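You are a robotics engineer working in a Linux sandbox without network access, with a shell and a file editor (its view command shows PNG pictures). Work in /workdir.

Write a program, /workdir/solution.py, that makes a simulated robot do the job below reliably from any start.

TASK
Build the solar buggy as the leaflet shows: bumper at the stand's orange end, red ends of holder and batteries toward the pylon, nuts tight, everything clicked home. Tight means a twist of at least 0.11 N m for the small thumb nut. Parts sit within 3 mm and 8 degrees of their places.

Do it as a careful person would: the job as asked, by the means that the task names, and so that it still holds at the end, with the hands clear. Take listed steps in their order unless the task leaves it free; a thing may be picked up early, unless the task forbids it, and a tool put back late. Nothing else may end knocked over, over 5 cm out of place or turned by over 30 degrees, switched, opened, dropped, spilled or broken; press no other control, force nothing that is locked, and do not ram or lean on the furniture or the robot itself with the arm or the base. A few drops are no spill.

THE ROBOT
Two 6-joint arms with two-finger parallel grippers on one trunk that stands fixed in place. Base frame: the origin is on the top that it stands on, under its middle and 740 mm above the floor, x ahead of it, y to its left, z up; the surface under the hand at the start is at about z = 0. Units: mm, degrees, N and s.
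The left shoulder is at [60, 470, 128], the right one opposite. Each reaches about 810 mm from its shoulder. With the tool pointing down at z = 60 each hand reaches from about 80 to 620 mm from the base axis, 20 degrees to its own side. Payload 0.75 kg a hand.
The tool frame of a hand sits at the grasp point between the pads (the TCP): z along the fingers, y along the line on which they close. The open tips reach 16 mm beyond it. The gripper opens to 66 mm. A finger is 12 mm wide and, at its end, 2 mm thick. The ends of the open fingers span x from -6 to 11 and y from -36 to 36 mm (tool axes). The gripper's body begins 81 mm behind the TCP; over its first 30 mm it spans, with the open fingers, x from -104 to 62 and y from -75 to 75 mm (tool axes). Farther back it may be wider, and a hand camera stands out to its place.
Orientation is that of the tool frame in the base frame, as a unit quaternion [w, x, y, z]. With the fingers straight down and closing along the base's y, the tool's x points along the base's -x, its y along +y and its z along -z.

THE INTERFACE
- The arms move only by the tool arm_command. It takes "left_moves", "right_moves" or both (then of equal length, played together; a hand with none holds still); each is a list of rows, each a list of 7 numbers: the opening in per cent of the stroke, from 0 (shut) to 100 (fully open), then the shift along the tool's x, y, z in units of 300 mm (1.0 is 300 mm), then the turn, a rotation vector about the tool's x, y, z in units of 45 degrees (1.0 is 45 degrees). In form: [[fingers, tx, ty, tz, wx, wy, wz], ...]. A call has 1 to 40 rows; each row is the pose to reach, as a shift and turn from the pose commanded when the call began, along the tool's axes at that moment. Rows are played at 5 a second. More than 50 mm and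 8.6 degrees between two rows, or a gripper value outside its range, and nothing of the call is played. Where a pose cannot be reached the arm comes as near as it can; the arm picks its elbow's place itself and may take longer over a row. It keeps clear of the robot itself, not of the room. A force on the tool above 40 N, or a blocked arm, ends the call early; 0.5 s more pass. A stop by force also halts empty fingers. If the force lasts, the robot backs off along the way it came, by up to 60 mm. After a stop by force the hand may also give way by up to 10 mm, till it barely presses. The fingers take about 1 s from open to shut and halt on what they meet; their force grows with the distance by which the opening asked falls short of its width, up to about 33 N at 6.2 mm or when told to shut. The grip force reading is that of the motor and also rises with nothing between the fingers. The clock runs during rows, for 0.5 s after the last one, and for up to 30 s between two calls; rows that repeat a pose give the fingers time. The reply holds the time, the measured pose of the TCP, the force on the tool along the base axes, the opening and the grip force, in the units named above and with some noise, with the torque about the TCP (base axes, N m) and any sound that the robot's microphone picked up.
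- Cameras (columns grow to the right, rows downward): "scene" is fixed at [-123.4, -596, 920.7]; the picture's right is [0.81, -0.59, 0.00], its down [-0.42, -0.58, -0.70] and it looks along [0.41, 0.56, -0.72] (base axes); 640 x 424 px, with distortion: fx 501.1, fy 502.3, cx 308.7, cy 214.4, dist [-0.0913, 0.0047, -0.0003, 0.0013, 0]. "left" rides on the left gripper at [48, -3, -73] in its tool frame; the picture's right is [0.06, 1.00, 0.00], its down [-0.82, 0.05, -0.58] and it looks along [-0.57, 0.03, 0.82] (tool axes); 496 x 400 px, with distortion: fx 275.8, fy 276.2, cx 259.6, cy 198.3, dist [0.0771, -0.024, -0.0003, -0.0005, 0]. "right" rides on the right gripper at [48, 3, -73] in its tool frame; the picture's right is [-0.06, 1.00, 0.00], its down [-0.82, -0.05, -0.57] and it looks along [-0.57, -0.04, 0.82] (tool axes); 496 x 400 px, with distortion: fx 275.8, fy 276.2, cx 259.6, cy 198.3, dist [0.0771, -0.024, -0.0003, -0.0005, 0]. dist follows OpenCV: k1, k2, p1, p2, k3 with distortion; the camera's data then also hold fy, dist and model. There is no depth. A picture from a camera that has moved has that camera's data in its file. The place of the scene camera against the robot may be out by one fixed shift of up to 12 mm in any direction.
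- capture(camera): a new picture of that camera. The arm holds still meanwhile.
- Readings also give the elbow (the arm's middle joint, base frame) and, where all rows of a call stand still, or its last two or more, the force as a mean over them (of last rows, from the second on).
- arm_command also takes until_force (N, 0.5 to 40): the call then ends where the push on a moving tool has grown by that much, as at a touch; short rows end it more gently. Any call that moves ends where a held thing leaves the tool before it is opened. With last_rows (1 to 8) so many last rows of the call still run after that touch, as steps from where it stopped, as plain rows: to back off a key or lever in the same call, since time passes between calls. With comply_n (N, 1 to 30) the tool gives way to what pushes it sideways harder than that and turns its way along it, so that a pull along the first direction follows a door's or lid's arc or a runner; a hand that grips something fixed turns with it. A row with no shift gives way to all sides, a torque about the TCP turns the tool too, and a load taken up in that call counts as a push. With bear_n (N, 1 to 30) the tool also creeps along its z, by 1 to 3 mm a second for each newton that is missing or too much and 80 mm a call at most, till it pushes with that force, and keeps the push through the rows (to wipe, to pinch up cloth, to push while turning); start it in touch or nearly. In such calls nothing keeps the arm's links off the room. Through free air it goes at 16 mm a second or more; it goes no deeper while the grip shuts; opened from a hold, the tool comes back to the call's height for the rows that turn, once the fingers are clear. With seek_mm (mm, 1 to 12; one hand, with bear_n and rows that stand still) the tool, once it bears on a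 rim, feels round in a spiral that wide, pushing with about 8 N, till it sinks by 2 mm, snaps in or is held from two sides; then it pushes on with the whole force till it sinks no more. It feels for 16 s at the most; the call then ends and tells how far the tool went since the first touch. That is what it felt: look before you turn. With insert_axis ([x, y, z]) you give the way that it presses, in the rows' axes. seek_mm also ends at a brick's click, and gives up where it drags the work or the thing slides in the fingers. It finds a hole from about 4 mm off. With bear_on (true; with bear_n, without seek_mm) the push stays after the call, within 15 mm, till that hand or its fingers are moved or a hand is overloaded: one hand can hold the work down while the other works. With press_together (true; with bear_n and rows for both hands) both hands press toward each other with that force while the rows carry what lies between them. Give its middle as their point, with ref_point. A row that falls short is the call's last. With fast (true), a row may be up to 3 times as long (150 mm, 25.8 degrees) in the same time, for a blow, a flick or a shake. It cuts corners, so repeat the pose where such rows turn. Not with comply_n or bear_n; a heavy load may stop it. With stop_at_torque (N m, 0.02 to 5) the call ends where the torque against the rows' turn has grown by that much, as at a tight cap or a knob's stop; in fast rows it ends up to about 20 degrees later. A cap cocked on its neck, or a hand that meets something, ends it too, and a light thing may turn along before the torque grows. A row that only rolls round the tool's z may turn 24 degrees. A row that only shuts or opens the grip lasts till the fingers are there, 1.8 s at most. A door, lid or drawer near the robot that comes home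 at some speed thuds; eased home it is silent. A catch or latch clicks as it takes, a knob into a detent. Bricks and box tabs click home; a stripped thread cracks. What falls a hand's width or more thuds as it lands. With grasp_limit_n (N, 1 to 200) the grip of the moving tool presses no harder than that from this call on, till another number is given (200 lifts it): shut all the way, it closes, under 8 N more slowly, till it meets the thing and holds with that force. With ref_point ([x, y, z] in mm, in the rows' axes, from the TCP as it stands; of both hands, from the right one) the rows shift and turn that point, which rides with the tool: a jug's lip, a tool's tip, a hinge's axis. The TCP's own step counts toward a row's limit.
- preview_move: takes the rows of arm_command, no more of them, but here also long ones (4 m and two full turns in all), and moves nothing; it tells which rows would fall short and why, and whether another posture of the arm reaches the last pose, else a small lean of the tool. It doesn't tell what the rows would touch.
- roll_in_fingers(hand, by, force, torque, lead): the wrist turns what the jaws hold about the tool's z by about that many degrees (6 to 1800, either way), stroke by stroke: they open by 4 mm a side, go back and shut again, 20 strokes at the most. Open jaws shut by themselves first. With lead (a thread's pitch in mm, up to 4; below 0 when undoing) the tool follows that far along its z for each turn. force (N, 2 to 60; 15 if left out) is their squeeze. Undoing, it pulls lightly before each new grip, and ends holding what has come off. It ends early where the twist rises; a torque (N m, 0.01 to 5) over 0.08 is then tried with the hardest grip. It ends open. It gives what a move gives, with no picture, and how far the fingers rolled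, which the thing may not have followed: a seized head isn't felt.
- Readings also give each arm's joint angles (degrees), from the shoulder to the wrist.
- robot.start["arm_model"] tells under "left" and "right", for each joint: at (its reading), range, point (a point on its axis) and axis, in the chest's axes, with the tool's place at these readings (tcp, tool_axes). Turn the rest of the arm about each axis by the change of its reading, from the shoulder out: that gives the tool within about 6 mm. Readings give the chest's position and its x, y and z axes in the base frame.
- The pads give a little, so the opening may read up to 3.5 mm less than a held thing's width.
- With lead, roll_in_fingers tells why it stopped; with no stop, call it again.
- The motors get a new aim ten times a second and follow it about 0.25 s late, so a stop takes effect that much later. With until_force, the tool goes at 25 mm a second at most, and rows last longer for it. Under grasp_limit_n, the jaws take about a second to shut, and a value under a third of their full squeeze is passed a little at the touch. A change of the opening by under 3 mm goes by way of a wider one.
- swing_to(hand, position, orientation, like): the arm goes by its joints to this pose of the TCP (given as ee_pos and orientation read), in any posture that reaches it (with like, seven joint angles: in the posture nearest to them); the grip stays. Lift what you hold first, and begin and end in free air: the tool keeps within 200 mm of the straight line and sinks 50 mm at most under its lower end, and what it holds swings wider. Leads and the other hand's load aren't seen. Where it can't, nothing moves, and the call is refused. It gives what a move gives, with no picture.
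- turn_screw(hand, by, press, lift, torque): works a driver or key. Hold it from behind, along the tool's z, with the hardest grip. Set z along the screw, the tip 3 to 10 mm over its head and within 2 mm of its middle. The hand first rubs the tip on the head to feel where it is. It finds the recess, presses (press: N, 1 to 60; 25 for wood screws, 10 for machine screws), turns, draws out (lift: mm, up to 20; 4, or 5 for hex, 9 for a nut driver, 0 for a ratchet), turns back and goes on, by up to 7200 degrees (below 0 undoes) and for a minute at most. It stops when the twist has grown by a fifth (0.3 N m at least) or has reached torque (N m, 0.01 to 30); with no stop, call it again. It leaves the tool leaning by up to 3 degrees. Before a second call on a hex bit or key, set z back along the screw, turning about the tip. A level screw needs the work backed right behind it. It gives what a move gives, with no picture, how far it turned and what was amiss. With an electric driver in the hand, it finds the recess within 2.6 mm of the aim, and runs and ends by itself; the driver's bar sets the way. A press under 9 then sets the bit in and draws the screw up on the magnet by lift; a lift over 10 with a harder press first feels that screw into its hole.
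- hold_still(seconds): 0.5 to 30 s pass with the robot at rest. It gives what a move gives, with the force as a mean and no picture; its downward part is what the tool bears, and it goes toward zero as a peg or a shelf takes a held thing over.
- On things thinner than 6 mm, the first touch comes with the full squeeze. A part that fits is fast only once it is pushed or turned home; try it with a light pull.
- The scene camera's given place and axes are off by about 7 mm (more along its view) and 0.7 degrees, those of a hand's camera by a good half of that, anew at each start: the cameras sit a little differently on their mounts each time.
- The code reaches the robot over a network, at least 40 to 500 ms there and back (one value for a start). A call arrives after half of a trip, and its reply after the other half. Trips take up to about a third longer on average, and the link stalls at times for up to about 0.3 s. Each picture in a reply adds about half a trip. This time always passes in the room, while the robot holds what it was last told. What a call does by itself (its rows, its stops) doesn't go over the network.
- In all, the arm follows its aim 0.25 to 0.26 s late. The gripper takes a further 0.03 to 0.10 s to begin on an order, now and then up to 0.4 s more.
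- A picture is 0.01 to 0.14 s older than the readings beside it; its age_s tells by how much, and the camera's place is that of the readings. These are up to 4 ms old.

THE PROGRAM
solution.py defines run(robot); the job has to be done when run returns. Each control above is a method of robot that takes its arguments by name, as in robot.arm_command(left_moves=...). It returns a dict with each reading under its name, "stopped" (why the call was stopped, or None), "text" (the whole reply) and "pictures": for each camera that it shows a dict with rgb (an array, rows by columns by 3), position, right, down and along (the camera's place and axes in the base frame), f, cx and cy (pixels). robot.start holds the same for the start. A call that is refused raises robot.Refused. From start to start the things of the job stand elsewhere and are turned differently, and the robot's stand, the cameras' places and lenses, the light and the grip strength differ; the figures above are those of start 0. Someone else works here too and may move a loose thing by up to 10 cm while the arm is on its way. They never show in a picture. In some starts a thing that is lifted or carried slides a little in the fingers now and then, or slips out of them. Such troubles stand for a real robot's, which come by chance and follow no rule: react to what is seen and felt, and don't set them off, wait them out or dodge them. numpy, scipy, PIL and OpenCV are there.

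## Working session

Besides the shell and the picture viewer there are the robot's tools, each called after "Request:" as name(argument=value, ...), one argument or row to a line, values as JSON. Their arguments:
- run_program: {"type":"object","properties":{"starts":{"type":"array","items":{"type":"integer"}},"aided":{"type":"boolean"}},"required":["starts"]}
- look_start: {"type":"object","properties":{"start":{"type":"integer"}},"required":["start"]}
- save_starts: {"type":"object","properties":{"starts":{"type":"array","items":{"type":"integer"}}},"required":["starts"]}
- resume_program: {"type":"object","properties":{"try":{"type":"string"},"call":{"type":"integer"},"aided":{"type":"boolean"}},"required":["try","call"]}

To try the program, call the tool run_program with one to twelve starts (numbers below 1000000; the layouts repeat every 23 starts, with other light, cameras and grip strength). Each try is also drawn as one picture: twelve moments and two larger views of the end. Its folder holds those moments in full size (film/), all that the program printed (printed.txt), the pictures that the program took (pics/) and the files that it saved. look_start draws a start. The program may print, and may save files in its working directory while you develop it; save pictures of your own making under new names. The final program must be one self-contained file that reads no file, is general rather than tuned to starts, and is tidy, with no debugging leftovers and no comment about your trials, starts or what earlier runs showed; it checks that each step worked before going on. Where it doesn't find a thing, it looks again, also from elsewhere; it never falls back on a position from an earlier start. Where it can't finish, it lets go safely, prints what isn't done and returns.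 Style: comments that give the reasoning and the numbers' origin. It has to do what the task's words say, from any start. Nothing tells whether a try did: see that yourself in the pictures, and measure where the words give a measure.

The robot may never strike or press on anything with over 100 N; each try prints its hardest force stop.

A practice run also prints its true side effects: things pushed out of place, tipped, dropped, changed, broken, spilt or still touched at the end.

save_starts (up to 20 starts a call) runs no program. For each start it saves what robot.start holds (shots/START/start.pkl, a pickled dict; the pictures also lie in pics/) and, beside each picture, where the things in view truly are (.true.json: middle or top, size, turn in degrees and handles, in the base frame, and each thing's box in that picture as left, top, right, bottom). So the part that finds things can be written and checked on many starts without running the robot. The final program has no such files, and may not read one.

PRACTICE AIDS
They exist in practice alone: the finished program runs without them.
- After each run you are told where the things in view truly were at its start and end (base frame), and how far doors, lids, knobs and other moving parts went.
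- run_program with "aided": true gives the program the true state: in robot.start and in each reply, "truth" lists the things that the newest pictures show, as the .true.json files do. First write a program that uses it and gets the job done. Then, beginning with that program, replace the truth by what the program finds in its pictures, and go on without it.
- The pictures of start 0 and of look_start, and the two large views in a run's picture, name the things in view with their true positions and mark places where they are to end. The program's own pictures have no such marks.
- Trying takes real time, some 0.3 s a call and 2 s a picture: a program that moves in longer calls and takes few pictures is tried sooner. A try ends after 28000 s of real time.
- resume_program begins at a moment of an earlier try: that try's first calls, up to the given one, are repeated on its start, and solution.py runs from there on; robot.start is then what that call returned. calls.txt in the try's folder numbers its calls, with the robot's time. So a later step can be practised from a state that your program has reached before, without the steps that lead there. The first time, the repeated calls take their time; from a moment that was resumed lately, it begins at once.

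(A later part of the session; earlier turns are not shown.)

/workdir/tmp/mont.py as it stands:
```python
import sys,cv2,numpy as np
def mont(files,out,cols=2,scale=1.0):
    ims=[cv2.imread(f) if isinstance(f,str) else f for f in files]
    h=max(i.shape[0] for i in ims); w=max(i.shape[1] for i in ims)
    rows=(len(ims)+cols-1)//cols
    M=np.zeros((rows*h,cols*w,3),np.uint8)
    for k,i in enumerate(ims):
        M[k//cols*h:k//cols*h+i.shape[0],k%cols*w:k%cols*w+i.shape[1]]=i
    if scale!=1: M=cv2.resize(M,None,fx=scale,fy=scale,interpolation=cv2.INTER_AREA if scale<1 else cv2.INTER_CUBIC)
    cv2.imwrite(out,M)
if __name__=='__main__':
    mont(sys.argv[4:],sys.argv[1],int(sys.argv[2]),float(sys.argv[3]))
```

```bash
cd /workdir; cat src/f_zstray.py exp/dev.py exp/flip.py exp/steps.py
```

```text
# --------------------------------------------------------------- stray parts
# A part that has fallen may lie any way up, and on anything. Its colours give the
# place and a rough pose; its edges, in several pictures together, give the exact one.

@functools.lru_cache(None)
def sprites(kind):
    """What a part shows from 200 directions: 100 points each, their paints and normals, and the area of a point."""
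    solid, k = kind.solid, np.arange(200) + 0.5
    z, azimuth = 1 - k / 100, k * math.pi * (3 - 5 ** 0.5)
    sights, seen = np.c_[np.sqrt(1 - z * z) * np.cos(azimuth), np.sqrt(1 - z * z) * np.sin(azimuth), z], []
    shares = np.stack(np.meshgrid(*[(np.arange(22) + 0.5) / 22] * 2), -1).reshape(-1, 2)
    for sight in sights:
        across, eye = tipping(UP, sight)[:3, :2], solid.middle + 3000 * sight
        flat = (solid.corners - solid.middle) @ across
        rays = unit(solid.middle + (flat.min(0) + shares * np.ptp(flat, axis=0)) @ across.T - eye)
        depth, paint, normal = solid.cast(eye, rays)
        hits = np.flatnonzero(np.isfinite(depth))
        some = hits[np.linspace(0, len(hits) - 1, 100).round().astype(int)]
        seen.append((eye + rays[some] * depth[some, None], paint[some], normal[some],
                     np.ptp(flat, axis=0).prod() * len(hits) / len(rays) / 100))
    return sights, *(np.array(v) for v in zip(*seen))


class Evidence:
    """Where a picture shows a part's colours (1), where it doesn't (-1), and where known things leave that open (0)."""

    def __init__(self, shot, kind, known):
        self.shot, self.kind, self.known = shot, kind, known
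        self.maps = [np.float32(np.where(shot.view.matches(name), 1, -1) * (shot.view.free > 0) * ~shot.covered(known, 2, name))
                     for name in kind.colours]

    def depth(self):
        """How far the known things are, at every third pixel."""
        v, u = np.mgrid[1:self.maps[0].shape[0] + 2:3, 1:self.maps[0].shape[1] + 2:3]
        return cast(self.shot.scene(self.known), self.shot.view.rays(np.stack([u, v], -1)))[0].reshape(u.shape)

    def vote(self, points):
        """A point that doesn't show the colours may be hidden, so that counts half."""
        pixels, in_view = self.shot.project(points)
        value = View.read(np.max(self.maps, 0), pixels)
        return in_view * np.maximum(value, value / 2)

    def agreement(self, poses):
        """For each pose of the part: the area of it that shows in the right colour, less the area that doesn't."""
        sights, points, paints, normals, areas = sprites(self.kind)
        eye, axes = self.shot.camera()[:3, 3], poses[:, :3, :3]
        side = (np.einsum("pij,pi->pj", axes, eye - poses[:, :3, 3] - axes @ self.kind.solid.middle) @ sights.T).argmax(1)
        points = points[side] @ axes.transpose(0, 2, 1) + poses[:, None, :3, 3]
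        pixels, upward = self.shot.project(points)[0], np.einsum("pmj,pj->pm", normals[side], axes[:, 2])
        value = sum(View.read(image, pixels) * shows(name, paints[side], upward) for name, image in zip(self.kind.colours, self.maps))
        u, v = (np.clip(pixels[..., k] / 3, 0, self.depth.shape[1 - k] - 1).astype(int) for k in (0, 1))
        value *= np.linalg.norm(points - eye, axis=2) < self.depth[v, u] + 4
        return np.where(points[..., 2] < -1.5, -1, value).sum(1) * areas[side]


def likely_places(evidence, kind, ground, clutter_heights, near):
    """Points where several pictures show the part's colours: above the clutter, and on or near the ground's heights."""
    step = 5.0 if near is not None else 8.0
    ranges = [(v - 160, v + 160) for v in near[:2]] if near is not None else [(30, 740), (-620, 620)]
    points = np.stack(np.meshgrid(*(np.arange(*r, step) for r in ranges + [(3, 125)]), indexing="ij"), -1)
    possible = ((points[..., 2] > height_at(widened(clutter_heights, 6), points))
                & (points[..., 2] < height_at(widened(ground, 15), points) + min(2 * kind.solid.radius, 60)))
    count = np.zeros(possible.shape)
    count[possible] = np.maximum(sum(e.vote(points[possible]) for e in evidence) - 1, 0)
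    count = gaussian_filter(count, max(0.3 * kind.solid.radius / step, 0.8), mode="constant")
    least = count.max() / 8
    while count.max() > least:
        place = points[np.unravel_index(count.argmax(), count.shape)]
        count[np.linalg.norm(points - place, axis=3) < 1.5 * kind.solid.radius] = 0
        yield place


def rough_poses(evidence, kind, place):
    """The poses near a place that agree best with the colours, by climbing from many orientations."""
    random, solid = np.random.default_rng(0), kind.solid

    def posed(axes, middles):
        poses = np.tile(np.eye(4), (len(axes), 1, 1))
        poses[:, :3, :3], poses[:, :3, 3] = axes, middles - axes @ solid.middle
        return poses, sum(e.agreement(poses) for e in evidence)
    lying = [(spin("z", yaw) @ rest.pose)[:3, :3] for rest in kind.rests if rest.stable for yaw in range(0, 360, 10)]
    axes = np.concatenate([Rotation.from_quat(random.normal(size=(1200, 4))).as_matrix(), lying * 3])
    poses, scores = posed(axes, place + random.normal(size=(len(axes), 3)) * 0.12 * solid.radius)
    for size, count in zip(np.geomspace(1, 0.15, 10), (80, 80, 60, 60, 40, 40, 40, 30, 30, 30)):
        poses = poses[np.argsort(-scores)[:count]]
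        steps = random.normal(size=(10, count, 6)) * size * np.repeat([1.5 + 0.08 * solid.radius, 10 * DEG], 3)
        steps[0] = 0
        axes = Rotation.from_rotvec(steps[..., 3:].reshape(-1, 3)).as_matrix() @ np.tile(poses[:, :3, :3], (10, 1, 1))
        poses, scores = posed(axes, (poses[:, :3, 3] + poses[:, :3, :3] @ solid.middle + steps[..., :3]).reshape(-1, 3))
        best = scores.reshape(10, count).argmax(0) * count + np.arange(count)
        poses, scores = poses[best], scores[best]
    distinct = []
    for t in poses[np.argsort(-scores)]:
        if all(np.linalg.norm(twist_between(t, kind.nearest_twin(other, t))[3:]) > 25 * DEG for other in distinct):
            distinct.append(t)
    return distinct[:5]


def nearest_rest(thing):
    """The part laid into the stable rest that it is within 25 degrees and 6 mm of, or None."""
    kind = thing.kind
    for rest in kind.rests:
        for roll in [kind.rolled(a) for a in range(0, 360, 10)] if kind.axis else [np.eye(4)]:
            t = thing.pose @ roll
            middle = apply(rest.pose, kind.solid.middle)
            if rest.stable and angle_between(t[:3, :3] @ rest.pose[2, :3], UP) < 25 and abs(thing.centre()[2] - middle[2]) < 6:
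                axes = tipping(t[:3, :3] @ rest.pose[2, :3], UP)[:3, :3] @ t[:3, :3]
                return Thing(kind, pose(np.r_[thing.centre()[:2], middle[2]] - axes @ kind.solid.middle, axes), rest)
    return None


def refine(shots, thing, others):
    """Fits a thing to several pictures together, each with its own small error. Gives its likeness in them."""
    for mm, degrees in ((3, 8), (1.5, 4)):
        prior = np.linalg.inv(thing.spread(mm, degrees))
        normal, pull = prior.copy(), np.zeros(6)
        for shot in shots:
            found = shot.sight(thing, others, mm, degrees)
            if found.quality > 0.4:
                trust = np.linalg.inv(np.eye(6) + found.information @ spread(0.7, 0.3))
                normal += trust @ found.information
                pull += trust @ (found.information + prior) @ twist_between(thing.pose, shot.camera() @ found.pose)
        thing.pose = laid_down(thing, twisted(thing.pose, np.linalg.solve(normal, pull))).pose
    likenesses = sorted(shot.sight(thing, others, 0.8, 0.7).likeness for shot in shots)
    # Shadows or fingers may spoil a view or two.
    return np.mean(likenesses[-3:]) * (1 - 0.15 / len(likenesses))


def locate(shots, kind, known, clutter_heights, near=None):
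    """The likeliest (likeness, thing) for a part that lies in any way, near a point or anywhere."""
    evidence, best = {shot: Evidence(shot, kind, known) for shot in shots}, (0.0, None)
    ground = np.maximum(relief([thing for thing in known if thing.kind.name != "leaflet"]), clutter_heights)
    for place in itertools.islice(likely_places(evidence.values(), kind, ground, clutter_heights, near), 6):
        views = clear_views(shots, Thing(kind, pose(place - kind.solid.middle)), known, 5)
        for t in rough_poses([evidence[shot] for shot in views], kind, place) if len(views) > 1 else ():
            free = Thing(kind, t, None)
            options = [(refine(views, free, known), free)]
            lying = nearest_rest(free)
            if lying:  # far more often than not, it lies plainly on the table
                options.append((refine(views, lying, known) + 0.05, lying))
            note("candidate", place, [(round(l, 2), round(angle_between(th.pose[:3, 2], UP)), *th.centre().round()) for l, th in options])  # dev
            best = max(best, *options, key=lambda pair: pair[0])
            if options[0][0] < best[0] - 0.3 or best[0] < 0.15:
                break
        if best[0] > 0.6:
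            break
    return best

import pickle,time,zlib,base64,traceback
np.set_printoptions(precision=2,suppress=True,linewidth=250)
class Spy:
    def __init__(s,robot,n=0):
        s.robot,s.n,s.start,s.Refused,s.t,s.recs=robot,n,robot.start,robot.Refused,0,[];s.truth=[];s.log=open('log.txt','w');s.raw=open('raw.txt','w');s.t0=time.time()
    def __getattr__(s,name):
        def call(**k):
            r=getattr(s.robot,name)(**k);s.n+=1;s.truth=r.get('truth') or s.truth;s.t=r.get('time_s',s.t)
            if name!='capture':
                o={a:b for a,b in k.items() if not a.endswith('_moves')}
                s.raw.write(f"#{s.n} {name} {o} {[(a,len(b),np.round(b[-1],3).tolist()) for a,b in k.items() if a.endswith('_moves')]}\n{r.get('text')}\n");s.raw.flush()
                odd={a:b for a,b in r.items() if not a.startswith(('left','right','chest','time_s','text','pictures','truth')) and b}
                if r.get('stopped') or r.get('heard'): note('   !',r.get('heard') or '',(r.get('stopped') or '')[:150])
            return r
        return call
SPY=None
def fmt(v):
    return f'{v:.2f}' if isinstance(v,(float,np.floating)) else str(np.round(v,2)+0) if isinstance(v,np.ndarray) else str(v)
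def note(*a,**k):
    if SPY is None: return
    SPY.log.write(f'{SPY.n} '+' '.join(map(fmt,a))+'\n');SPY.log.flush()
    if k:
        if 'shot' in k: s=k.pop('shot');k.update(arm=s.arm.name,q=s.q,gap=s.gap)
        SPY.recs.append(dict(k,n=SPY.n,what=a[0],built=len(B.built),kind=STEPS[min(len(B.built),len(STEPS)-1)].kind.name))
ALLK={k.name:k for k in PARTS+[STAND]}
def dump(b):
    th=lambda t:(t.kind.name,t.pose,None if not t.rest else -1 if t.rest is t.kind.laid_out else t.kind.rests.index(t.rest))
    return dict(n=SPY.n,arms=[{k:v for k,v in a.__dict__.items() if k!='robot'} for a in b.arms],stand=th(b.stand),loose=[th(t) for t in b.loose],frame=b.frame(),
        leaflets=[(2*l.solid.high[1],l.pose) for l in b.leaflets],heights=b.heights.astype(np.uint8),built=[(STEPS.index(s),t) for s,t in b.built],busy=b.arms.index(b.busy) if b.busy else None)
def restore_builder(robot,d):
    b=Builder.__new__(Builder);b.robot=robot;b.arms=[]
    for v in d['arms']:
        a=Arm.__new__(Arm);a.__dict__.update(v);a.robot=robot;a.sounds='';b.arms.append(a)
    th=lambda n,p,r:Thing(ALLK[n],p,None if r is None else ALLK[n].laid_out if r<0 or (r==0 and n=='panel' and p[2,3]>6) else ALLK[n].rests[r])
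    b.stand=th(*d['stand']);b.loose=[th(*x) for x in d['loose']];b.leaflets=[Thing(leaflet(w),p) for w,p in d['leaflets']]
    b.heights=d['heights'].astype(np.float32);b.layers=Room.layered(b.heights);b.built=[];b.buggy=None;b.busy=None if d['busy'] is None else b.arms[d['busy']]
    b.load=b.last_seen=None
    for i in d['built']: b.add(*((STEPS[i],STEPS[i].seat) if isinstance(i,int) else (STEPS[i[0]],i[1])))
    if b.buggy: b.buggy.pose=d['frame']
    return b
def save(name):
    pickle.dump(dump(B),open(f'state_{name}.pkl','wb'));pickle.dump(SPY.recs,open('recs.pkl','wb'))
def begin(robot):
    global SPY,B
    if STATE:
        d=pickle.loads(zlib.decompress(base64.b64decode(STATE)));SPY=Spy(robot,d['n']);B=restore_builder(SPY,d)
    else:
        SPY=Spy(robot);B=Builder(SPY);B.survey();save(0)
        note('chart',[(t.kind.name,*t.pose[:2,3].round().astype(int).tolist()) for t in B.loose])
    return B
import os
def tipped_rest(kind,down):
    n=len(kind.rests);kind.may_lie([np.array(down,float)],stable=np.abs(down).max()==1);r=kind.rests.pop();r.stable=False;return r
X,Y,Zd=(1,0,0),(0,1,0),(0,0,1)
FLIPS={23+5:[(KEEPER,[X,Zd]),(BUMPER,[X]),(SWITCH,[Y])],
       23+12:[(SWITCH,[X,Zd]),(HOLDER,[X]),(SPACER,[X]),(NUT,[X,Zd])],
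       23+2:[(HOLDER,[X,Zd]),(NUT,[X]),(PYLON,[X]),(CLIP,[X])],
       23+19:[(PANEL,[(0.978,0,0.208)]),(CLIP,[X,Zd]),(PYLON,[Y]),(PROPELLER,None)]}
def flip(b,kind,downs):
    step=next(s for s in STEPS if s.kind is kind);thing=min([t for t in b.loose if t.kind is kind],key=lambda t:t.pose[0,3])
    for down in downs or [None]*3:
        rest=tipped_rest(kind,down) if down else kind.rests[0]
        move=b.planner(step,thing).stopover(thing.pose,rest)
        note('FLIP',kind.name,down,bool(move) and (move.cost,move.end.part[:3,3].round()))
        if not move: return
        b.pick(thing,move.start)
        if down: b.put_down(move.end,rest)
        else:
            arm=b.busy;P=move.end.part[:3,3]+[0,0,110]
            tools=[pose(P)@spin('z',a)@spin('y',l)@DOWN@spin('z',f) for a in range(0,360,20) for l in (100,95,90) for f in (0,180)]
            tools=[t for t in tools if arm.margin(arm.roughly(t))>3 and b.room().hand_clearance(t,30,30)>20]
            b.travel(arm,min(tools,key=lambda t:-t[2,2]),b.load.points());arm.grip(50);b.load=None;b.last_seen=P
        b.search(kind,b.last_seen);thing=b.loose[-1]
        if not down and thing.pose[2,2]<0: return
def run(robot):
    try:
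        b=begin(robot);start=int(os.getcwd().split('start')[-1]) if 'start' in os.getcwd() else 0
        for kind,downs in FLIPS.get(start,[]):
            try: flip(b,kind,downs)
            except Trouble as t:
                note('FLIP TROUBLE',t);b.recover()
                for k in b.missing(): b.search(k,b.last_seen)
        save(0)
        for step in STEPS[len(b.built):LAST]:
            note('=====',len(b.built),step.kind.name,'t',round(SPY.t),'real',round(time.time()-SPY.t0))
            b.perform(step);save(len(b.built))
        note('DONE','t',round(SPY.t),'real',round(time.time()-SPY.t0))
    except Exception:
        note(traceback.format_exc()[-900:]);pickle.dump(SPY.recs,open('recs.pkl','wb'))
def run(robot):
    try:
        b=begin(robot)
        for step in STEPS[len(b.built):LAST]:
            note('=====',len(b.built),step.kind.name,'t',round(SPY.t),'real',round(time.time()-SPY.t0))
            b.perform(step);save(len(b.built))
    except Exception:
        note(traceback.format_exc()[-900:]);pickle.dump(SPY.recs,open('recs.pkl','wb'))
```

```bash
cd /workdir; cat src/g_plan.py
```

```text
# ------------------------------------------------------------------ the job
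# The leaflet's steps in their order. Seats are poses in the chassis's frame.

class Step:
    """lead_in: how far out of its seat a part is clear of what it goes onto. It goes in along its own -z."""

    def __init__(self, kind, seat, lead_in, clicks=True):
        self.kind, self.seat, self.lead_in, self.clicks = kind, seat, lead_in, clicks
        self.depth = THREAD if kind is NUT else 0.0

    def has_entered(self, short):
        return short < self.lead_in - 2.5


THREAD = 4.5  # a nut drops onto its post until it is this far from home
PANEL_SEAT = DECK + 36
CRADLE = DECK + 60.3
STEPS = [
    Step(CHASSIS, np.eye(4), 6, False),
    *(Step(AXLE, shift(x, 0, 10.8 - WHEEL), 12.5, False) for x in (FRONT_AXLE, REAR_AXLE)),
    *(Step(KEEPER, shift(x, 0, BLOCK_TOP), 5.5) for x in (FRONT_AXLE, REAR_AXLE)),
    Step(BUMPER, shift(BUMPER_PEGS, 0, DECK), 9.3),
    Step(SWITCH, shift(SWITCH_POCKET, 0, DECK), 5.4),
    Step(HOLDER, shift(BAY, 0, DECK), 7.8),
    *(Step(BATTERY, shift(BAY, y, DECK + 2.2), 15.5) for y in (15.2, -15.2)),
    *(Step(SPACER, shift(BAY + x, 0, DECK), POST_TOP - DECK, False) for x in (POST, -POST)),
    Step(PANEL, shift(BAY, 0, PANEL_SEAT), POST_TOP - PANEL_SEAT, False),
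    *(Step(NUT, shift(BAY + x, 0, PANEL_SEAT + 3.5), POST_TOP - PANEL_SEAT - 3.5, False) for x in (POST, -POST)),
    Step(PYLON, shift(PYLON_POCKET, 0, DECK), 7.8),
    Step(MOTOR, shift(PYLON_POCKET, 0, CRADLE), 6.7, False),
    Step(CLIP, shift(PYLON_POCKET, 0, CRADLE), 7),
    Step(PROPELLER, shift(PYLON_POCKET - 17.5, 0, CRADLE + 7.5) @ spin("y", -90), 6.5),
]


class Pinch:
    """Two faces to hold a part by: their middle, the heading of the line between them, and their distance."""

    def __init__(self, middle, yaw, width, cost=0.0, frame=np.eye(4), reaches=(9, 6, 4, 2), leans=range(-180, 180, 10)):
        self.frame = frame @ pose(middle) @ spin("z", yaw - 90)
        self.width, self.cost, self.reaches, self.leans = width, cost, reaches, leans


def all_round(middle, width, cost=0.0, **options):
    return [Pinch(middle, yaw, width, cost, **options) for yaw in range(0, 180, 15)]


PINCHES = {
    CHASSIS: [Pinch((BAY + x, 0, 5), 90, 58, abs(x) / 20, reaches=(4, 3, 2)) for x in (0, -20, 20)]
    + [Pinch((BAY, y, 7.5), 90, 2.6, 6, reaches=(3.5,)) for y in (27.7, -27.7)],
    AXLE: [Pinch((0, 0, WHEEL), 0, 12, 0, AXLE.rolled(a), reaches=(5, 4, 3)) for a in range(0, 180, 15)],
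    KEEPER: [Pinch((0, 0, 5), 0, 24, reaches=(4, 3, 2)), Pinch((0, 0, 5), 90, 56, 3, reaches=(4, 3, 2))],
    BUMPER: [Pinch((x, 0, 9), 90, 56, abs(x) / 4) for x in (0, 2, -2)] + [Pinch((0, 0, 8), 0, 14)],
    SWITCH: [Pinch((0, 0, 11), yaw, width, reaches=(4, 2.5, 1)) for yaw, width in ((90, 22), (0, 12))],
    HOLDER: [Pinch((x, 0, 5.5), 90, 15, reaches=(3, 2)) for x in (17.5, -17.5)]
    + [Pinch((x, 0, 4.5), 90, 50, 3, reaches=(3, 2)) for x in (18, -18)]
    + [Pinch((0, y, 9), 0, 59, 3, reaches=(6, 4)) for y in (15, -15)],
    BATTERY: [Pinch((0, 0, 7), 90, 14, 0, BATTERY.rolled(a), reaches=(5, 4, 3)) for a in range(0, 180, 15)]
    + [Pinch((0, 0, 7), 0, 50, 3, reaches=(5, 4))],
    SPACER: all_round((0, 0, 27), 14),
    PANEL: [Pinch((x, 0, 1.7), 90, 56, abs(x) / 10, reaches=(5, 3, 1)) for x in (0, -15, 15)],
    NUT: all_round((0, 0, 8), 20.6, reaches=(4, 3)),
    PYLON: [Pinch((0, 0, 62), yaw, width, reaches=(16, 12, 9, 6)) for yaw, width in ((90, 28), (0, 31.6))],
    MOTOR: [Pinch((0, 0, 7.5), 90, 19.8, reaches=(5, 4, 3))],
    CLIP: [Pinch((0, 0, 13), 90, 27), Pinch((0, 0, 14), 0, 11.8, 2)],
    PROPELLER: [Pinch((0, 0, z), HUB_PINCH + yaw, 21, reaches=(reach,), leans=leans) for yaw in (0, 90)
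                for z, reach, leans in ((10, 1.6, (0, 10, -10)), (1.5, 1.5, range(130, 231, 10)))],
}


def fingertips(top, width=0, yaws=range(0, 180, 15)):
    """Ways to set the fingertips on a part's top. When they lean, a corner of their 10 mm comes first."""
    return [Pinch((0, 0, top), yaw, width, reaches=(-0.4 - 5 * math.tan(lean * DEG),), leans={lean, -lean})
            for yaw in yaws for lean in (0, 20, 30, 40)]


# Where a part is pressed home or dragged. The tips straddle the switch's rocker and the spacer's post.
PRESSES = {kind: fingertips(top) for kind, top in (
    (CHASSIS, DECK), (AXLE, WHEEL + 6), (KEEPER, 10), (BUMPER, 14), (HOLDER, 2.2), (BATTERY, 14), (PANEL, 3.7), (NUT, 13.1),
    (PYLON, 60.3), (MOTOR, 15), (CLIP, 18.4), (PROPELLER, 12))}
PRESSES.update({SWITCH: fingertips(14.9, 16, [90]), SPACER: fingertips(36, 9)})


# ------------------------------------------------------------------ planning

PAD_X = 3.6  # the middle of a fingertip along the tool's x
STOPOVER_COST = 8.0  # a second pick is about as risky as leaning the hand by 40 degrees
HOVER = 55.0  # from this far back the camera sees a part whole and the fingers are clear of it
ROBOT = Thing(Kind("robot", rod("z", (0, 0), (0, 45), 62, "grey") + rod("z", (0, 0), (45, 800), 30, "grey") + mirrored(
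    rod("z", (60, 470), (0, 30), 125, "black") + rod("z", (60, 470), (30, 200), 70, "black"), "y"), "black", 360), np.eye(4))


# Rail, camera, the bracket opposite it (two boxes) and wrist, as ranges of the tool's x, y and z.
HAND_BLOCKS = (((-37, 37), (-76, 76), (-106, -80)), ((37, 63), (-14, 14), (-96, -68)), ((-116, -85), (-27, 27), (-125, -95)),
               ((-85, -30), (-27, 27), (-137, -106)), ((-30, 30), (-30, 30), (-240, -106)))


def surface_points(x, y, z, step):
    grid = np.stack(np.meshgrid(*(np.linspace(a, b, 2 + int((b - a) / step)) for a, b in (x, y, z)), indexing="ij"), -1)
    inner = np.zeros(grid.shape[:3], bool)
    inner[1:-1, 1:-1, 1:-1] = True
    return grid[~inner]


@functools.lru_cache(None)
def hand_points(opening):
    """Points on the hand as rows of x, y, z and the extra room that each is given."""
    rows, table = [], np.array(FINGER[::-1], float)
    for z in [16, 13, 10, 7, 4, 0, -4, -8, -12, -16, -20, -26, -32, -39, -46, -54, -62, -70, -78]:
        x0, x1, thick = (np.interp(z, table[:, 0], table[:, k]) for k in (1, 2, 3))
        ring = surface_points((x0, x1), (opening / 2, opening / 2 + thick), (z, z), 3.5 if z > -21 else 7)
        rows += [np.c_[np.unique(ring, axis=0) * [1, side, 1], np.full(len(ring) // 2, np.interp(z, (-60, 0), (3, 0)))]
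                 for side in (-1, 1)]
    for block in HAND_BLOCKS:
        points = surface_points(*block, 14)
        rows.append(np.c_[points, np.full(len(points), 5)])
    return np.concatenate(rows)


class Room:
    """Tells how near points come to the things and the clutter on the table."""

    def __init__(self, things, layers):
        self.things, self.layers, self._openings = things, layers, {}

    @staticmethod
    def layered(heights):
        """For each 6 mm of height: how far it is to the nearest clutter that rises above it."""
        return np.array([(np.minimum(cv2.distanceTransform(np.uint8(heights <= z), cv2.DIST_L2, 5), 99) - 0.5) * GRID
                         for z in range(0, 102, 6)])

    def distances(self, points, enough):
        """Each point's distance from the nearest obstacle, up to enough."""
        cells = ((points - [GRID_X[0, 0] - GRID / 2, GRID_Y[0, 0] - GRID / 2, 0]) / [GRID, GRID, 6]).astype(int)
        i, j, k = np.clip(cells, 0, np.array(self.layers.shape)[[1, 2, 0]] - 1).T
        least = np.minimum(self.layers[k, i, j], enough)
        low, high, farthest = points.min(0), points.max(0), np.max(enough)
        for thing in self.things:
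            centre = thing.centre()
            if np.linalg.norm(centre - np.clip(centre, low, high)) < thing.solid.radius + farthest:
                local = apply(inverse(thing.pose), points)
                near = np.maximum(local - thing.solid.high, thing.solid.low - local).max(1) < least
                if near.any():
                    least[near] = np.minimum(least[near], thing.solid.distance(local[near]))
        return least

    def hand_clearance(self, tool, opening, enough):
        hand = hand_points(round(opening))
        points, extra = apply(tool, hand[:, :3]), hand[:, 3]
        if (points[:, 2] - extra).min() < 0.9:
            return -9.0
        return (self.distances(points, extra + enough) - extra).min()

    def widest_opening(self, tool, width):
        """The opening that leaves the fingers most room between the part and its neighbours, and that room."""
        key = width, (np.r_[tool[:3, 3] * 3, tool[:3, 1:3].ravel() * 100].round() + 0).tobytes()
        if key not in self._openings:
            best, clear = (-9.0, width), self.hand_clearance(tool, width, 4)
            for play in sorted({min(play, (STROKE - width) / 2) for play in (1.9, 2.8, 4, 6)}) if clear > 0 else ():
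                clear = min(clear, self.hand_clearance(tool, width + 2 * play, 4))
                if clear < best[0]:
                    break
                best = min(clear, play - 0.5), width + 2 * play
            self._openings[key] = best[::-1]
        return self._openings[key]


class Grasp:
    """A pose of the tool in the part's frame."""

    def __init__(self, kind, pinch, t, cost):
        self.kind, self.pinch, self.width, self.pose, self.cost = kind, pinch, pinch.width, t, cost

    def fits(self):
        """Whether the hand is clear of the part itself."""
        hand, solid = hand_points(round(self.width + 3)), self.kind.solid
        points = apply(self.pose, hand[:, :3])
        near = np.maximum(points - solid.high, solid.low - points).max(1) < 10
        return not near.any() or (solid.distance(points[near]) - hand[near, 3]).min() > 0.3


@functools.lru_cache(None)
def grasps(kind, pressing=False):
    """All ways to put the fingers on the part's pinches, or on the place to press it."""
    # A nut has to sit on the axis that the hand rolls about.
    x = 0 if kind is NUT and not pressing else -PAD_X
    return [Grasp(kind, pinch, pinch.frame @ spin("y", lean) @ DOWN @ spin("z", flip) @ shift(x, 0, reach - 16),
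                  pinch.cost + 0.4 * (pinch.reaches[0] - reach))
            for pinch in (PRESSES if pressing else PINCHES)[kind]
            for lean in pinch.leans for flip in (0, 180) for reach in pinch.reaches]


def lean_cost(tools, out=UP, most=66):
    lean = np.degrees(np.arccos(np.clip(-tools[..., :3, 2] @ out, -1, 1)))
    return np.where(lean < most, (lean / 15) ** 2, np.inf)


def awkwardness(arm, tools, widths, *lean_limits):
    """A cost for each tool pose from its lean and the joints' limits; inf where it's out of the question."""
    cost = lean_cost(tools, *lean_limits)
    tips = (tools[..., 2, 3] + 16 * tools[..., 2, 2] + PAD_X * tools[..., 2, 0] - 5 * np.abs(tools[..., 2, 0])
            - (widths / 2 + 4) * np.abs(tools[..., 2, 1]))
    cost[tips < 0.9] = np.inf
    chosen = np.isfinite(cost)
    margin = np.minimum(*(arm.margin(arm.roughly(tools[chosen] @ shift(z=-back))) for back in (0, HOVER)))
    cost[chosen] += np.where(margin > 0, 12 / (np.abs(margin) + 4), np.inf)
    return cost


# An arm with its hand round a part at a pose, the opening to use there, and a cost.
Stance = collections.namedtuple("Stance", "arm grasp part opening cost", defaults=(None, None, 0))
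# From one stance to another. goal: "seat", "drag" or the rest that the part is laid in.
Move = collections.namedtuple("Move", "cost start end goal")


def cheapest_move(moves):
    return min(filter(None, moves), key=lambda move: move.cost, default=None)


def stance(arm, grasp, t, room, way_out=45 * UP):
    """Checks a grasp on a part at t, which comes or goes by the shift way_out. None where it won't do."""
    tool = t @ grasp.pose
    cost = awkwardness(arm, tool[None], grasp.width, unit(way_out))[0]
    if np.isinf(cost) or arm.margin(arm.roughly(pose(way_out) @ tool)) < 0 or not grasp.fits:
        return None
    opening, clear = room.widest_opening(tool, grasp.width)
    if clear < 0.5 or any(room.hand_clearance(other, opening, 1) < 0.5 for other in (tool @ shift(z=-HOVER), pose(way_out) @ tool)):
        return None
    return Stance(arm, grasp, t, opening, cost + 6 / (clear + 0.5) - 1.3)


class Planner:
    """Chooses arm and grasp for a step, with a stop on the table where no one grasp serves both ends."""

    def __init__(self, arms, step, frame, room, pressing=False):
        self.arms, self.step, self.kind, self.frame, self.room = arms, step, step.kind, frame, room
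        low, high = self.kind.solid.low, self.kind.solid.high
        self.outline = surface_points(*zip(low, high), 12)
        self.outline = self.outline[self.kind.solid.distance(self.outline) < 4]
        if pressing:
            rolls = [np.eye(4)]
        elif self.kind is PROPELLER:  # it may sit on its shaft at any angle
            rolls = [spin("z", a) for a in range(0, 90, 15)]
        else:
            rolls = [self.kind.rolled(a) for a in range(0, 360, 15)] if self.kind.axis else [np.eye(4)]
        self.seats = np.array([frame @ step.seat @ twin @ roll for twin in self.kind.twins for roll in rolls])
        self.out = (frame @ step.seat)[:3, 2]
        self.grasps = grasps(self.kind, pressing)
        self.poses, self.widths, self.costs = (np.array([getattr(grasp, name) for grasp in self.grasps])
                                               for name in ("pose", "width", "cost"))
        self.seat_costs = self.bounds(self.seats[:, None], self.out, 3 if self.kind is NUT else 25 if pressing else 56)
        self._ends = {}

    def bounds(self, t, *lean_limits):
        """The least that each arm's grasps can cost on a part at t."""
        return np.array([awkwardness(arm, t @ self.poses, self.widths, *lean_limits) for arm in self.arms])

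    def end(self, a, k):
        """The best stance for seating the part with arm a and grasp k."""
        if (a, k) not in self._ends:
            best = None
            for seat in np.argsort(self.seat_costs[a, :, k], kind="stable")[:8]:
                if self.seat_costs[a, seat, k] < (best.cost - 0.2 if best else np.inf):
                    option = stance(self.arms[a], self.grasps[k], self.seats[seat], self.room, self.out * (self.step.lead_in + 25))
                    best = option if option and (not best or option.cost < best.cost) else best
            self._ends[a, k] = best
        return self._ends[a, k]

    def cheapest(self, bounds, check, count=1, tries=300):
        """Checks arms and grasps in the order of their bounds; gives the best (cost, ...) that check returns."""
        found = []
        for index in np.argsort(bounds, axis=None, kind="stable"):
            a, k = np.unravel_index(index, bounds.shape)
            if not tries or bounds[a, k] >= (found[count - 1][0] - 0.3 if len(found) >= count else np.inf):
                break
            if self.grasps[k].fits:
                tries, result = tries - 1, check(a, k)
                found = sorted(found + [result], key=lambda entry: entry[0]) if result else found
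        return found[:count]

    def ending(self):
        """The best stance at the seat, or None."""
        def check(a, k):
            return self.end(a, k) and (self.costs[k] + self.end(a, k).cost, self.end(a, k))
        return next((end for _, end in self.cheapest(self.costs + self.seat_costs.min(1), check)), None)

    def starts(self, t, further=0.0, count=1):
        """The best (cost, stance, grasp's number) to take a part at t, where each grasp costs something further on."""
        further = self.costs + further

        def check(a, k):
            start = stance(self.arms[a], self.grasps[k], t, self.room)
            return start and (further[k] + start.cost, start, k)
        return self.cheapest(further + self.bounds(t), check, count)

    def direct(self, t):
        """The move from t right into the seat, or None."""
        def check(a, k):
            end = self.end(a, k)
            start = end and stance(self.arms[a], self.grasps[k], t, self.room)
            return start and Move(self.costs[k] + start.cost + 2 * end.cost, start, end, "seat")
        return next(iter(self.cheapest(self.costs + self.bounds(t) + 2 * self.seat_costs.min(1), check)), None)

    def has_room(self, t, mm):
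        return self.room.distances(apply(t, self.outline), mm + 1.0).min() > mm

    def free_spots(self):
        """Places on the table with room for the part, and a cost that is lower where there is more."""
        spots = np.array([(x, y, 0) for x in range(110, 500, 20) for y in range(-360, 361, 20)], float)
        room = np.min([self.room.distances(spots + [0, 0, z], 200.0) for z in (3, 14, 35)], 0)
        # The hands need the room round the stand.
        room = np.minimum(room, STAND.solid.distance(apply(inverse(self.frame), spots)) - 30)
        spare = room - np.linalg.norm((self.kind.solid.high - self.kind.solid.low)[:2]) / 2 * (0.4 if self.kind is CHASSIS else 1)
        return spots[spare > 10], 60 / np.minimum(spare[spare > 10], 50)

    def leans(self, rest):
        """What each grasp's lean costs on a part that lies so; inf where the table is in the way."""
        tools = rest.pose @ self.poses
        costs = lean_cost(tools)
        for k in np.flatnonzero(np.isfinite(costs)):
            hand = hand_points(round(self.widths[k] + 4))
            if (apply(tools[k], hand[:, :3])[:, 2] - hand[:, 3]).min() < 0.9:
                costs[k] = np.inf
        return costs

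    def stopover(self, t, rest, held=None):
        """The move that leaves the part lying in rest, well placed to go on; or None.

        held: the stance of a hand that already has the part."""
        lying, upright = self.leans(rest), self.kind.rests[0]
        legs = [[(0, held, 0)] if held else [(cost, start, lying[k]) for cost, start, k in self.starts(t, lying, 10)]]
        if legs[0] and rest is upright:
            def last(a, k):
                end = self.end(a, k)
                return end and (self.costs[k] + 2 * end.cost + lying[k], end, lying[k])
            legs.append(self.cheapest(self.costs + 2 * self.seat_costs.min(1) + lying, last, 10))
        elif legs[0] and rest.stable:
            righting = self.costs + lying + self.leans(upright)
            legs.append(self.cheapest(np.array([righting] * 2), lambda a, k: (righting[k], Stance(self.arms[a], self.grasps[k]), lying[k]), 10))
        spots, crowding = self.free_spots()
        if not all(legs) or not len(spots):
            return None
        places = np.array([pose(spot) for spot in spots])[:, None] @ [spin("z", yaw) @ rest.pose for yaw in range(0, 360, 30)]
        costs = [np.array([cost - lean + awkwardness(leg.arm, places @ leg.grasp.pose, leg.grasp.width) for cost, leg, lean in options])
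                 for options in legs]
        bounds = sum(cost.min(0) for cost in costs) + crowding[:, None]
        for index in np.argsort(bounds, axis=None, kind="stable")[:300]:
            i, j = np.unravel_index(index, bounds.shape)
            if np.isfinite(bounds[i, j]) and self.has_room(places[i, j], 7):
                chosen = [options[cost[:, i, j].argmin()][1] for options, cost in zip(legs, costs)]
                there = [stance(leg.arm, leg.grasp, places[i, j], self.room) for leg in chosen]
                if all(there):
                    return Move(bounds[i, j] + STOPOVER_COST, chosen[0], there[0], rest)
        return None

    def onward(self, t):
        """The best next move for a part at t, or None. One that lies upside down is righted in two goes."""
        moves = [self.direct(t)]
        if not moves[0] or moves[0].cost > 2 * STOPOVER_COST:
            moves.append(self.stopover(t, self.kind.rests[0]))
        if not any(moves):
            moves = [self.stopover(t, rest) for rest in self.kind.rests[1:] if rest.tilt < angle_between(t[:3, 2], UP) - 40]
        return cheapest_move(moves)

    def drag(self, t):
        """A move that slides the part along the table to where it can be gripped, or None."""
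        tips, moves = Planner(self.arms, self.step, self.frame, self.room, pressing=True), []
        touches = [entry[1] for entry in tips.starts(t, count=8)]
        for yaw, length in itertools.product(range(0, 360, 30), (50, 90)) if touches else ():
            way = [pose(spin("z", yaw)[:3, 0] * length * share) @ t for share in (0.25, 0.5, 0.75, 1)]
            if all(self.has_room(place, 1) for place in way):
                grips = self.starts(way[-1], self.leans(self.kind.rests[0]))
                for start in touches if grips else ():
                    stances = [stance(start.arm, start.grasp, place, self.room) for place in way]
                    if all(stances):
                        moves.append(Move(grips[0][0] + start.cost + stances[-1].cost + length / 40, start, stances[-1], "drag"))
                        break
        return cheapest_move(moves)
```

```bash
cd /workdir/tmp; cat lg.sh; cat z1.py; W=170 ./lg.sh 029_start10 262 310 | grep -v candidate | cut -c1-170
```

```text
#!/bin/bash
# lg.sh RUN_start FROMSTEP [TOSTEP] [extra filter]
awk -v a="$2" -v b="${3:-99}" '/=====/{k=$3} k>=a&&k<=b' /workdir/runs/$1/log.txt | grep -v -E "travel|steady|opened|at grasp| base |${4:-zzzz}" | sed 's/stopped in row//;s/; the commanded.*//;s/np.float64//g;s/  */ /g' | cut -c1-${W:-130}
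from core import *
# z1.py run n1 n2 ... : in-hand fit and base fit overlays
b,R=runrecs(sys.argv[1]);ims=[]
for n in map(int,sys.argv[2:]):
    rs=[r for r in R if r['n']==n];s=rs[0]['shot'];kind=ALLK[rs[0]['kind']];items=[]
    held=[r['held'] for r in rs if 'held' in r];fr=[r['frame'] for r in rs if 'frame' in r]
    hs=[(kind.solid,inverse(s.arm.mount)@held[0])] if held else []
    if held: items.append(hs[0])
    if fr: items.append((assembly(rs[0]['built']),inverse(s.camera())@fr[0],hs))
    for r in rs:
        if 'thing' in r: items.append((kind.solid,inverse(s.camera())@r['thing']))
    ims.append(draw(s.view,items,pad=int(os.environ.get('PAD',35)),size=int(os.environ.get('SZ',420)),text=str(n)))
mont(ims,'m.png',int(os.environ.get('NC',3)))
```

```bash
cd /workdir/tmp; grep -v candidate ../runs/029_start1/log.txt | tail -28 | cut -c1-190; echo; grep -v candidate ../runs/029_start28/log.txt | tail -32 | cut -c1-190
```

```text
864 at grasp [-0.03 -0.92  0.82]
865 shut 19.70 21 [ 1.89 -1.31  0.79]
867 in hand [0.66 0.68 0.68 0.52 0.67] 194 [ 0.78  0.03 -0.03] [-1.34  2.15 -3.62]
867 carry [ 45.  59.  69.  71.  67.  76. 111.]
869 steady
869 base 0.54 321 [-0.61  1.42  0.37] [ 0.01 -0.07  0.08]
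872 base 0.54 277 [-1.06  1.13  0.43] [ 0.2  -0.03  0.25]
872 off [ 1.17  9.58 -0.31] [-0.08 -0.24 -0.29]
876 base 0.53 296 [-0.78  1.09  0.39] [ 0.14 -0.05  0.06]
876 off [-0.57 10.76  0.12] [0.05 0.2  0.  ]
877 in [2.56 3.99 0.77] [-6.4 13.3  4.6] 19.70 
878 moved [5.62 3.42 1.05] [-8.1 18.9  5.1] 
879 pressed [ 5.13  3.67 -1.32] [-4.1 18.8  4.9] 19.70 
881 opened [-0.41 -0.05 -0.11] 32.60
882 Traceback (most recent call last):
  File "solution.py", line 2578, in run
    b.perform(step);save(len(b.built))
    ~~~~~~~~~^^^^^^
  File "solution.py", line 2481, in perform
    presses, troubled = presses + 1 if self.advance(step, presses < 2) else 0, False
                                       ~~~~~~~~~~~~^^^^^^^^^^^^^^^^^^^
  File "solution.py", line 2466, in advance
    thing, move = self.plan(step)
                  ~~~~~~~~~^^^^^^
  File "solution.py", line 2184, in plan
    raise Lost("there is no way to bring the %s to its place" % step.kind.name)
<run_path>.Lost: there is no way to bring the propeller to its place


378 moved [-0.76  1.03  1.88] [2.1 1.9 9.9] 
380 opened [-0.04  0.09  0.44] 25.90
381 travel 1 -0.10
382 travel 1 -0.10
384 hover 0.84 0.78 43 [-0.73  0.27 -0.82]
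384 base 0.66 795 [ 0.01 -0.68  0.08] [ 0.32  0.07 -0.16]
388 tips 7 [-0.79 -3.49  0.3 ] [ 0.2  2.5 14.5] 
392 base 0.68 1014 [ 0.56 -0.64  0.02] [ 0.27  0.16 -0.24]
392 ===== 12 panel t 891 real 1528
392 plan panel right seat 2.75 [ 488.13 -139.62] [337.    40.38] 66.00 66.00 [10. 10.] [ 1.64  0.   13.16]
392 travel 1 -0.10
393 travel 1 -0.10
395 hover 0.74 0.67 316 [-0.79  0.39  0.14]
397 hover 0.76 0.64 436 [-0.05  0.11  0.65]
402 at grasp [-0.88  0.67 -0.23]
403 shut 55.00 56 [-0.82  0.94  0.45]
405 in hand [0.74 0.74 0.74 0.24 0.22] 545 [-0.14 -0.04  0.09] [ 0.05 -0.07  0.23]
405 carry [ 42.  41.  37.  37.  52.  87. 113.]
407 steady
407 base 0.00 0 [0. 0. 0.] [0. 0. 0.]
407 TROUBLE the buggy can't be made out [337.38  42.78 108.2 ]
408 Traceback (most recent call last):
  File "solution.py", line 2578, in run
    b.perform(step);save(len(b.built))
    ~~~~~~~~~^^^^^^
  File "solution.py", line 2480, in perform
    self.recover()
    ~~~~~~~~~~~~^^
  File "solution.py", line 2449, in recover
    raise Lost("there is no place to lay the %s down" % load.kind.name)
<run_path>.Lost: there is no place to lay the panel down
```

```bash
cd /workdir/tmp; export OMP_NUM_THREADS=1 OPENBLAS_NUM_THREADS=1; W=170 ./lg.sh 029_start10 7 8 candidate | head -50; cat core.py; ls ../runs/029_start10 ../runs/029_start10/film
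```

```text
268 ===== 7 holder t 578 real 1217
268 plan holder left seat 1.72 [393.37 249.77] [286.28 46.32] 27 27 [0. 0.] [-13.9 0. 19.5]
271 hover 0.75 0.61 228 [-0.01 -0.23 0.84]
273 hover 0.76 0.66 220 [ 0.31 -0.03 1.04]
277 shut 14.00 15 [-0.97 -0.54 0.18]
279 in hand [0.79 0.79 0.79 0.34 0.44] 187 [-0.35 0.03 0.16] [ 0.06 -0.25 -0.06]
279 carry [ 41. 46. 46. 46. 40. 54. 106.]
280 ! snap 
288 off [ 0.32 -0.58 13.49] [-0.18 -0.48 0.05]
289 in [ 0.65 -2.51 12.93] [ 0.7 2. 23.1] 14.20 
290 sought [ 0.09 -0.29 13.84] [-5.6 6.4 5.5] 14.20 
299 off [ 0.63 1.3 13.35] [-0.15 -0.17 -0.18]
306 off [-0.41 0.2 13.37] [-0.12 -0.04 0.03]
307 in [ 0.73 -2.53 12.91] [-0.5 4.4 26.7] 14.20 
308 sought [ 3.2 -2.54 14.06] [-6.7 8.8 8.9] 14.20 
317 off [ 0.07 0.7 13.5 ] [-0.08 -0.14 0.18]
324 off [ 0.65 -0.66 13.23] [-0.17 -0.19 -0.47]
329 off [-0.07 0.34 13.27] [-0.12 -0.03 -0.32]
330 in [ 0.68 -2.6 12.93] [ 0.3 3.5 33.4] 14.20 
331 sought [ 1.55 -1.59 14.4 ] [-7.1 7.4 5.3] 14.20 
340 off [ 0.9 0.42 13.48] [ 0. -0.16 0.02]
347 off [-0.24 -0.07 13.32] [-0.13 -0.08 0.07]
348 in [ 1.08 -3.12 12.77] [ 1.1 1.9 29. ] 14.20 
349 sought [ 3.93 -0.34 13.85] [-5.9 6. 4.5] 14.20 
350 TROUBLE the holder won't go into its place [286.53 63.33 64.29]
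357 put down [ 3.15 -4.8 -13.79]
360 plan holder left seat 1.71 [129.89 73.55] [286.28 46.32] 27 27 [0. 0.] [-13.9 0. 19.5]
362 hover 0.34 0.29 231 [2.24 1.85 0.82]
362 TROUBLE the holder isn't where it was [116.77 67.3 74.87]
428 search holder 0.52 (array([130., 74., 18.]), 19, False)
428 plan holder left seat 3.46 [128.46 76.86] [286.28 46.32] 27 27 [19. 0.] [-13.9 0. 19.5]
432 hover 0.81 0.75 230 [-0.17 0.2 -0.27]
434 hover 0.79 0.74 206 [ 0.24 -0.12 0.1 ]
440 shut 14.20 15 [ 1.04 -0.09 -0.89]
442 in hand [0.76 0.76 0.76 0.5 0.44] 182 [ 0.37 0.06 -0.2 ] [ 0.01 0.62 -0.02]
442 carry [ 49. 50. 51. 69. 79. 107. 107.]
443 ! 17 (left hand): the held thing left the tool
443 TROUBLE 17 (left hand): the held thing left the tool
460 search holder 0.53 (array([207., 37., 18.]), 19, False)
460 plan holder left seat 3.42 [209.85 38.97] [286.28 46.32] 27 27 [19. 0.] [-13.9 0. 19.5]
462 hover 0.67 0.58 233 [ 0.22 -0.27 0.17]
464 hover 0.69 0.60 215 [ 0.03 -0.31 -0.28]
469 shut 14.20 15 [-1.34 2.38 -0.82]
471 in hand [0.75 0.76 0.76 0.37 0.46] 193 [-0.01 0.04 0.42] [0.01 0.03 1.19]
471 carry [ 54. 62. 77. 91. 106. 109. 108.]
480 off [ 1.26 -0.15 12.68] [-0.4 -0.52 -0.08]
483 off [-0.1 0. 12.65] [-0.07 -0.06 -0.17]
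484 in [-1. -2.43 11.26] [-0.4 1. 24.5] 14.50 
485 sought [ 1.2 -1.53 11.69] [-1.9 2.3 5.3] 14.50 
492 off [-0.38 -0.06 12.62] [ 0.05 -0.05 -0.03]
# loads the source parts into one namespace for offline work
import glob,os,pickle,sys,json,time
_here=os.path.dirname(os.path.abspath(__file__))
for _f in sorted(glob.glob(_here+'/../src/[a-y]_*.py')):
    exec(compile(open(_f).read(),_f,'exec'))
STATE=None
exec(open(_here+'/../exp/dev.py').read())
np.set_printoptions(precision=2,suppress=True,linewidth=200)
from mont import mont
def rgbof(view):
    return np.clip(view.features@np.linalg.inv(TO_FEATURES).T,0,255).astype(np.uint8)
def draw(view,items,S=3,pad=15,roi=None,size=None,text=None):
    """items: list of Outline or (solid,t,others)"""
    ol=[o if isinstance(o,Outline) else Outline.of(view,o[0],o[1],o[2] if len(o)>2 else (),2.0) for o in items]
    im=rgbof(view)[:,:,::-1]
    if roi is None:
        px=np.concatenate([o.pixels.reshape(-1,2) for o in ol[:1]]+[np.zeros((0,2))])
        if not len(px): px=np.array([[0,0],[495,399]])
        lo=np.maximum(px.min(0)-pad,0).astype(int);hi=np.minimum(px.max(0)+pad,[496,400]).astype(int)
    else: lo,hi=np.array(roi[:2]),np.array(roi[2:])
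    if size: S=size/max(hi-lo)
    im=cv2.resize(np.ascontiguousarray(im[lo[1]:hi[1],lo[0]:hi[0]]),None,fx=S,fy=S,interpolation=cv2.INTER_CUBIC)
    for k,o in enumerate(ol):
        for p in o.pixels.reshape(-1,2):
            q=((p-lo+0.5)*S-0.5).round().astype(int)
            cv2.rectangle(im,(q[0],q[1]),(q[0]+int(S>2.5),q[1]+int(S>2.5)),[(255,0,255),(0,255,255),(0,255,0),(255,255,0)][k%4],-1)
    if text: cv2.putText(im,text,(3,12),0,0.42,(0,0,255),1)
    return im
def campose(p): 
    return pose(p['position'],Rotation.from_matrix(np.array([p['right'],p['down'],p['along']],float).T).as_matrix())
def runrecs(run):
    """records of a run with rebuilt shots"""
    from data import loadpic
    d=glob.glob(f'/workdir/runs/{run}*')[0]
    st=pickle.load(open(sorted(glob.glob(d+'/state_*.pkl'))[0],'rb'));b=restore_builder(None,st);arms={a.name:a for a in b.arms}
    out=[];shots={}
    caps=[int(l.split()[0]) for l in open(d+'/calls.txt') if 'capture' in l];pics=[f for f in sorted(glob.glob(d+'/pics/*.png'),key=lambda f:int(os.path.basename(f).split('_')[0])) if '/000_' not in f]
    caps=caps[len(caps)-len(pics):]
    for r in pickle.load(open(d+'/recs.pkl','rb')):
        if 'arm' in r:
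            f=pics[caps.index(r['n']):][:1] if r['n'] in caps else []
            if f and r['n'] not in shots: shots[r['n']]=Shot(arms[r['arm']],r['q'],r['gap'],loadpic(f[0]))
        r['shot']=shots.get(r['n']);out.append(r)
    return b,out
def assembly(n): return Solid([p for s in STEPS[:n] for p in moved(s.kind.pieces,s.seat)])
../runs/029_start10:
calls.txt
film
film.png
log.txt
pics
printed.txt
raw.txt
recs.pkl
solution.py
state_0.pkl
state_1.pkl
state_2.pkl
state_3.pkl
state_4.pkl
state_5.pkl
state_6.pkl
state_7.pkl

../runs/029_start10/film:
00_0s.png
01_44s.png
02_88s.png
03_153s.png
04_225s.png
05_312s.png
06_435s.png
07_609s.png
08_803s.png
09_1000s.png
10_1172s.png
11_1358s.png
```

```bash
cd /workdir/tmp; export OMP_NUM_THREADS=1 OPENBLAS_NUM_THREADS=1; grep -A14 '^#280 ' ../runs/029_start10/raw.txt | cut -c1-220 | head -24; cat > z2.py <<'E'
from core import *
# z2.py run n... : whole pictures
d=glob.glob(f'/workdir/runs/{sys.argv[1]}*')[0]
caps=[int(l.split()[0]) for l in open(d+'/calls.txt') if 'capture' in l];pics=[f for f in sorted(glob.glob(d+'/pics/*.png'),key=lambda f:int(os.path.basename(f).split('_')[0])) if '/000_' not in f]
caps=caps[len(caps)-len(pics):]
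ims=[]
for n in map(int,sys.argv[2:]):
    k=int(np.argmin([abs(c-n) for c in caps]));im=cv2.imread(pics[k]);s=float(os.environ.get('S',1));im=cv2.resize(im,None,fx=s,fy=s,interpolation=cv2.INTER_CUBIC);cv2.putText(im,str(caps[k]),(3,14),0,0.5,(0,0,255),1);ims.append(im)
mont(ims,'m.png',int(os.environ.get('NC',3)))
E
python3 z2.py 029_start10 271 279 281 288 362 432
```

```text
#280 arm_command {} [('left_moves', 19, [0.0, -0.48, -0.583, -0.067, 0.03, 0.023, 0.527])]
time_s: 608.5
left_ee_pos: [282.9, 52.3, 79.5]
left_orientation: [0.01, 0.718, 0.696, -0.002]
left_force: [1.1, -0.4, 2.4]
left_mean force: [0.92, -1.39, 2.61]
left_ft_torque: [0.11, 0.12, 0.07]
left_finger_gap: 14.0
left_grip_force: 32.8
left_joint angles: [62.0, 25.9, 0.0, 82.2, -0.2, 70.9, -29.8]
left_elbow: [147.1, 307.0, 372.1]
right_ee_pos: [246.4, -409.4, 238.5]
right_orientation: [-0.001, 0.015, 0.999, -0.029]
right_force: [1.9, 0.1, 0.0]
right_mean force: [2.21, 0.83, 0.47]
```

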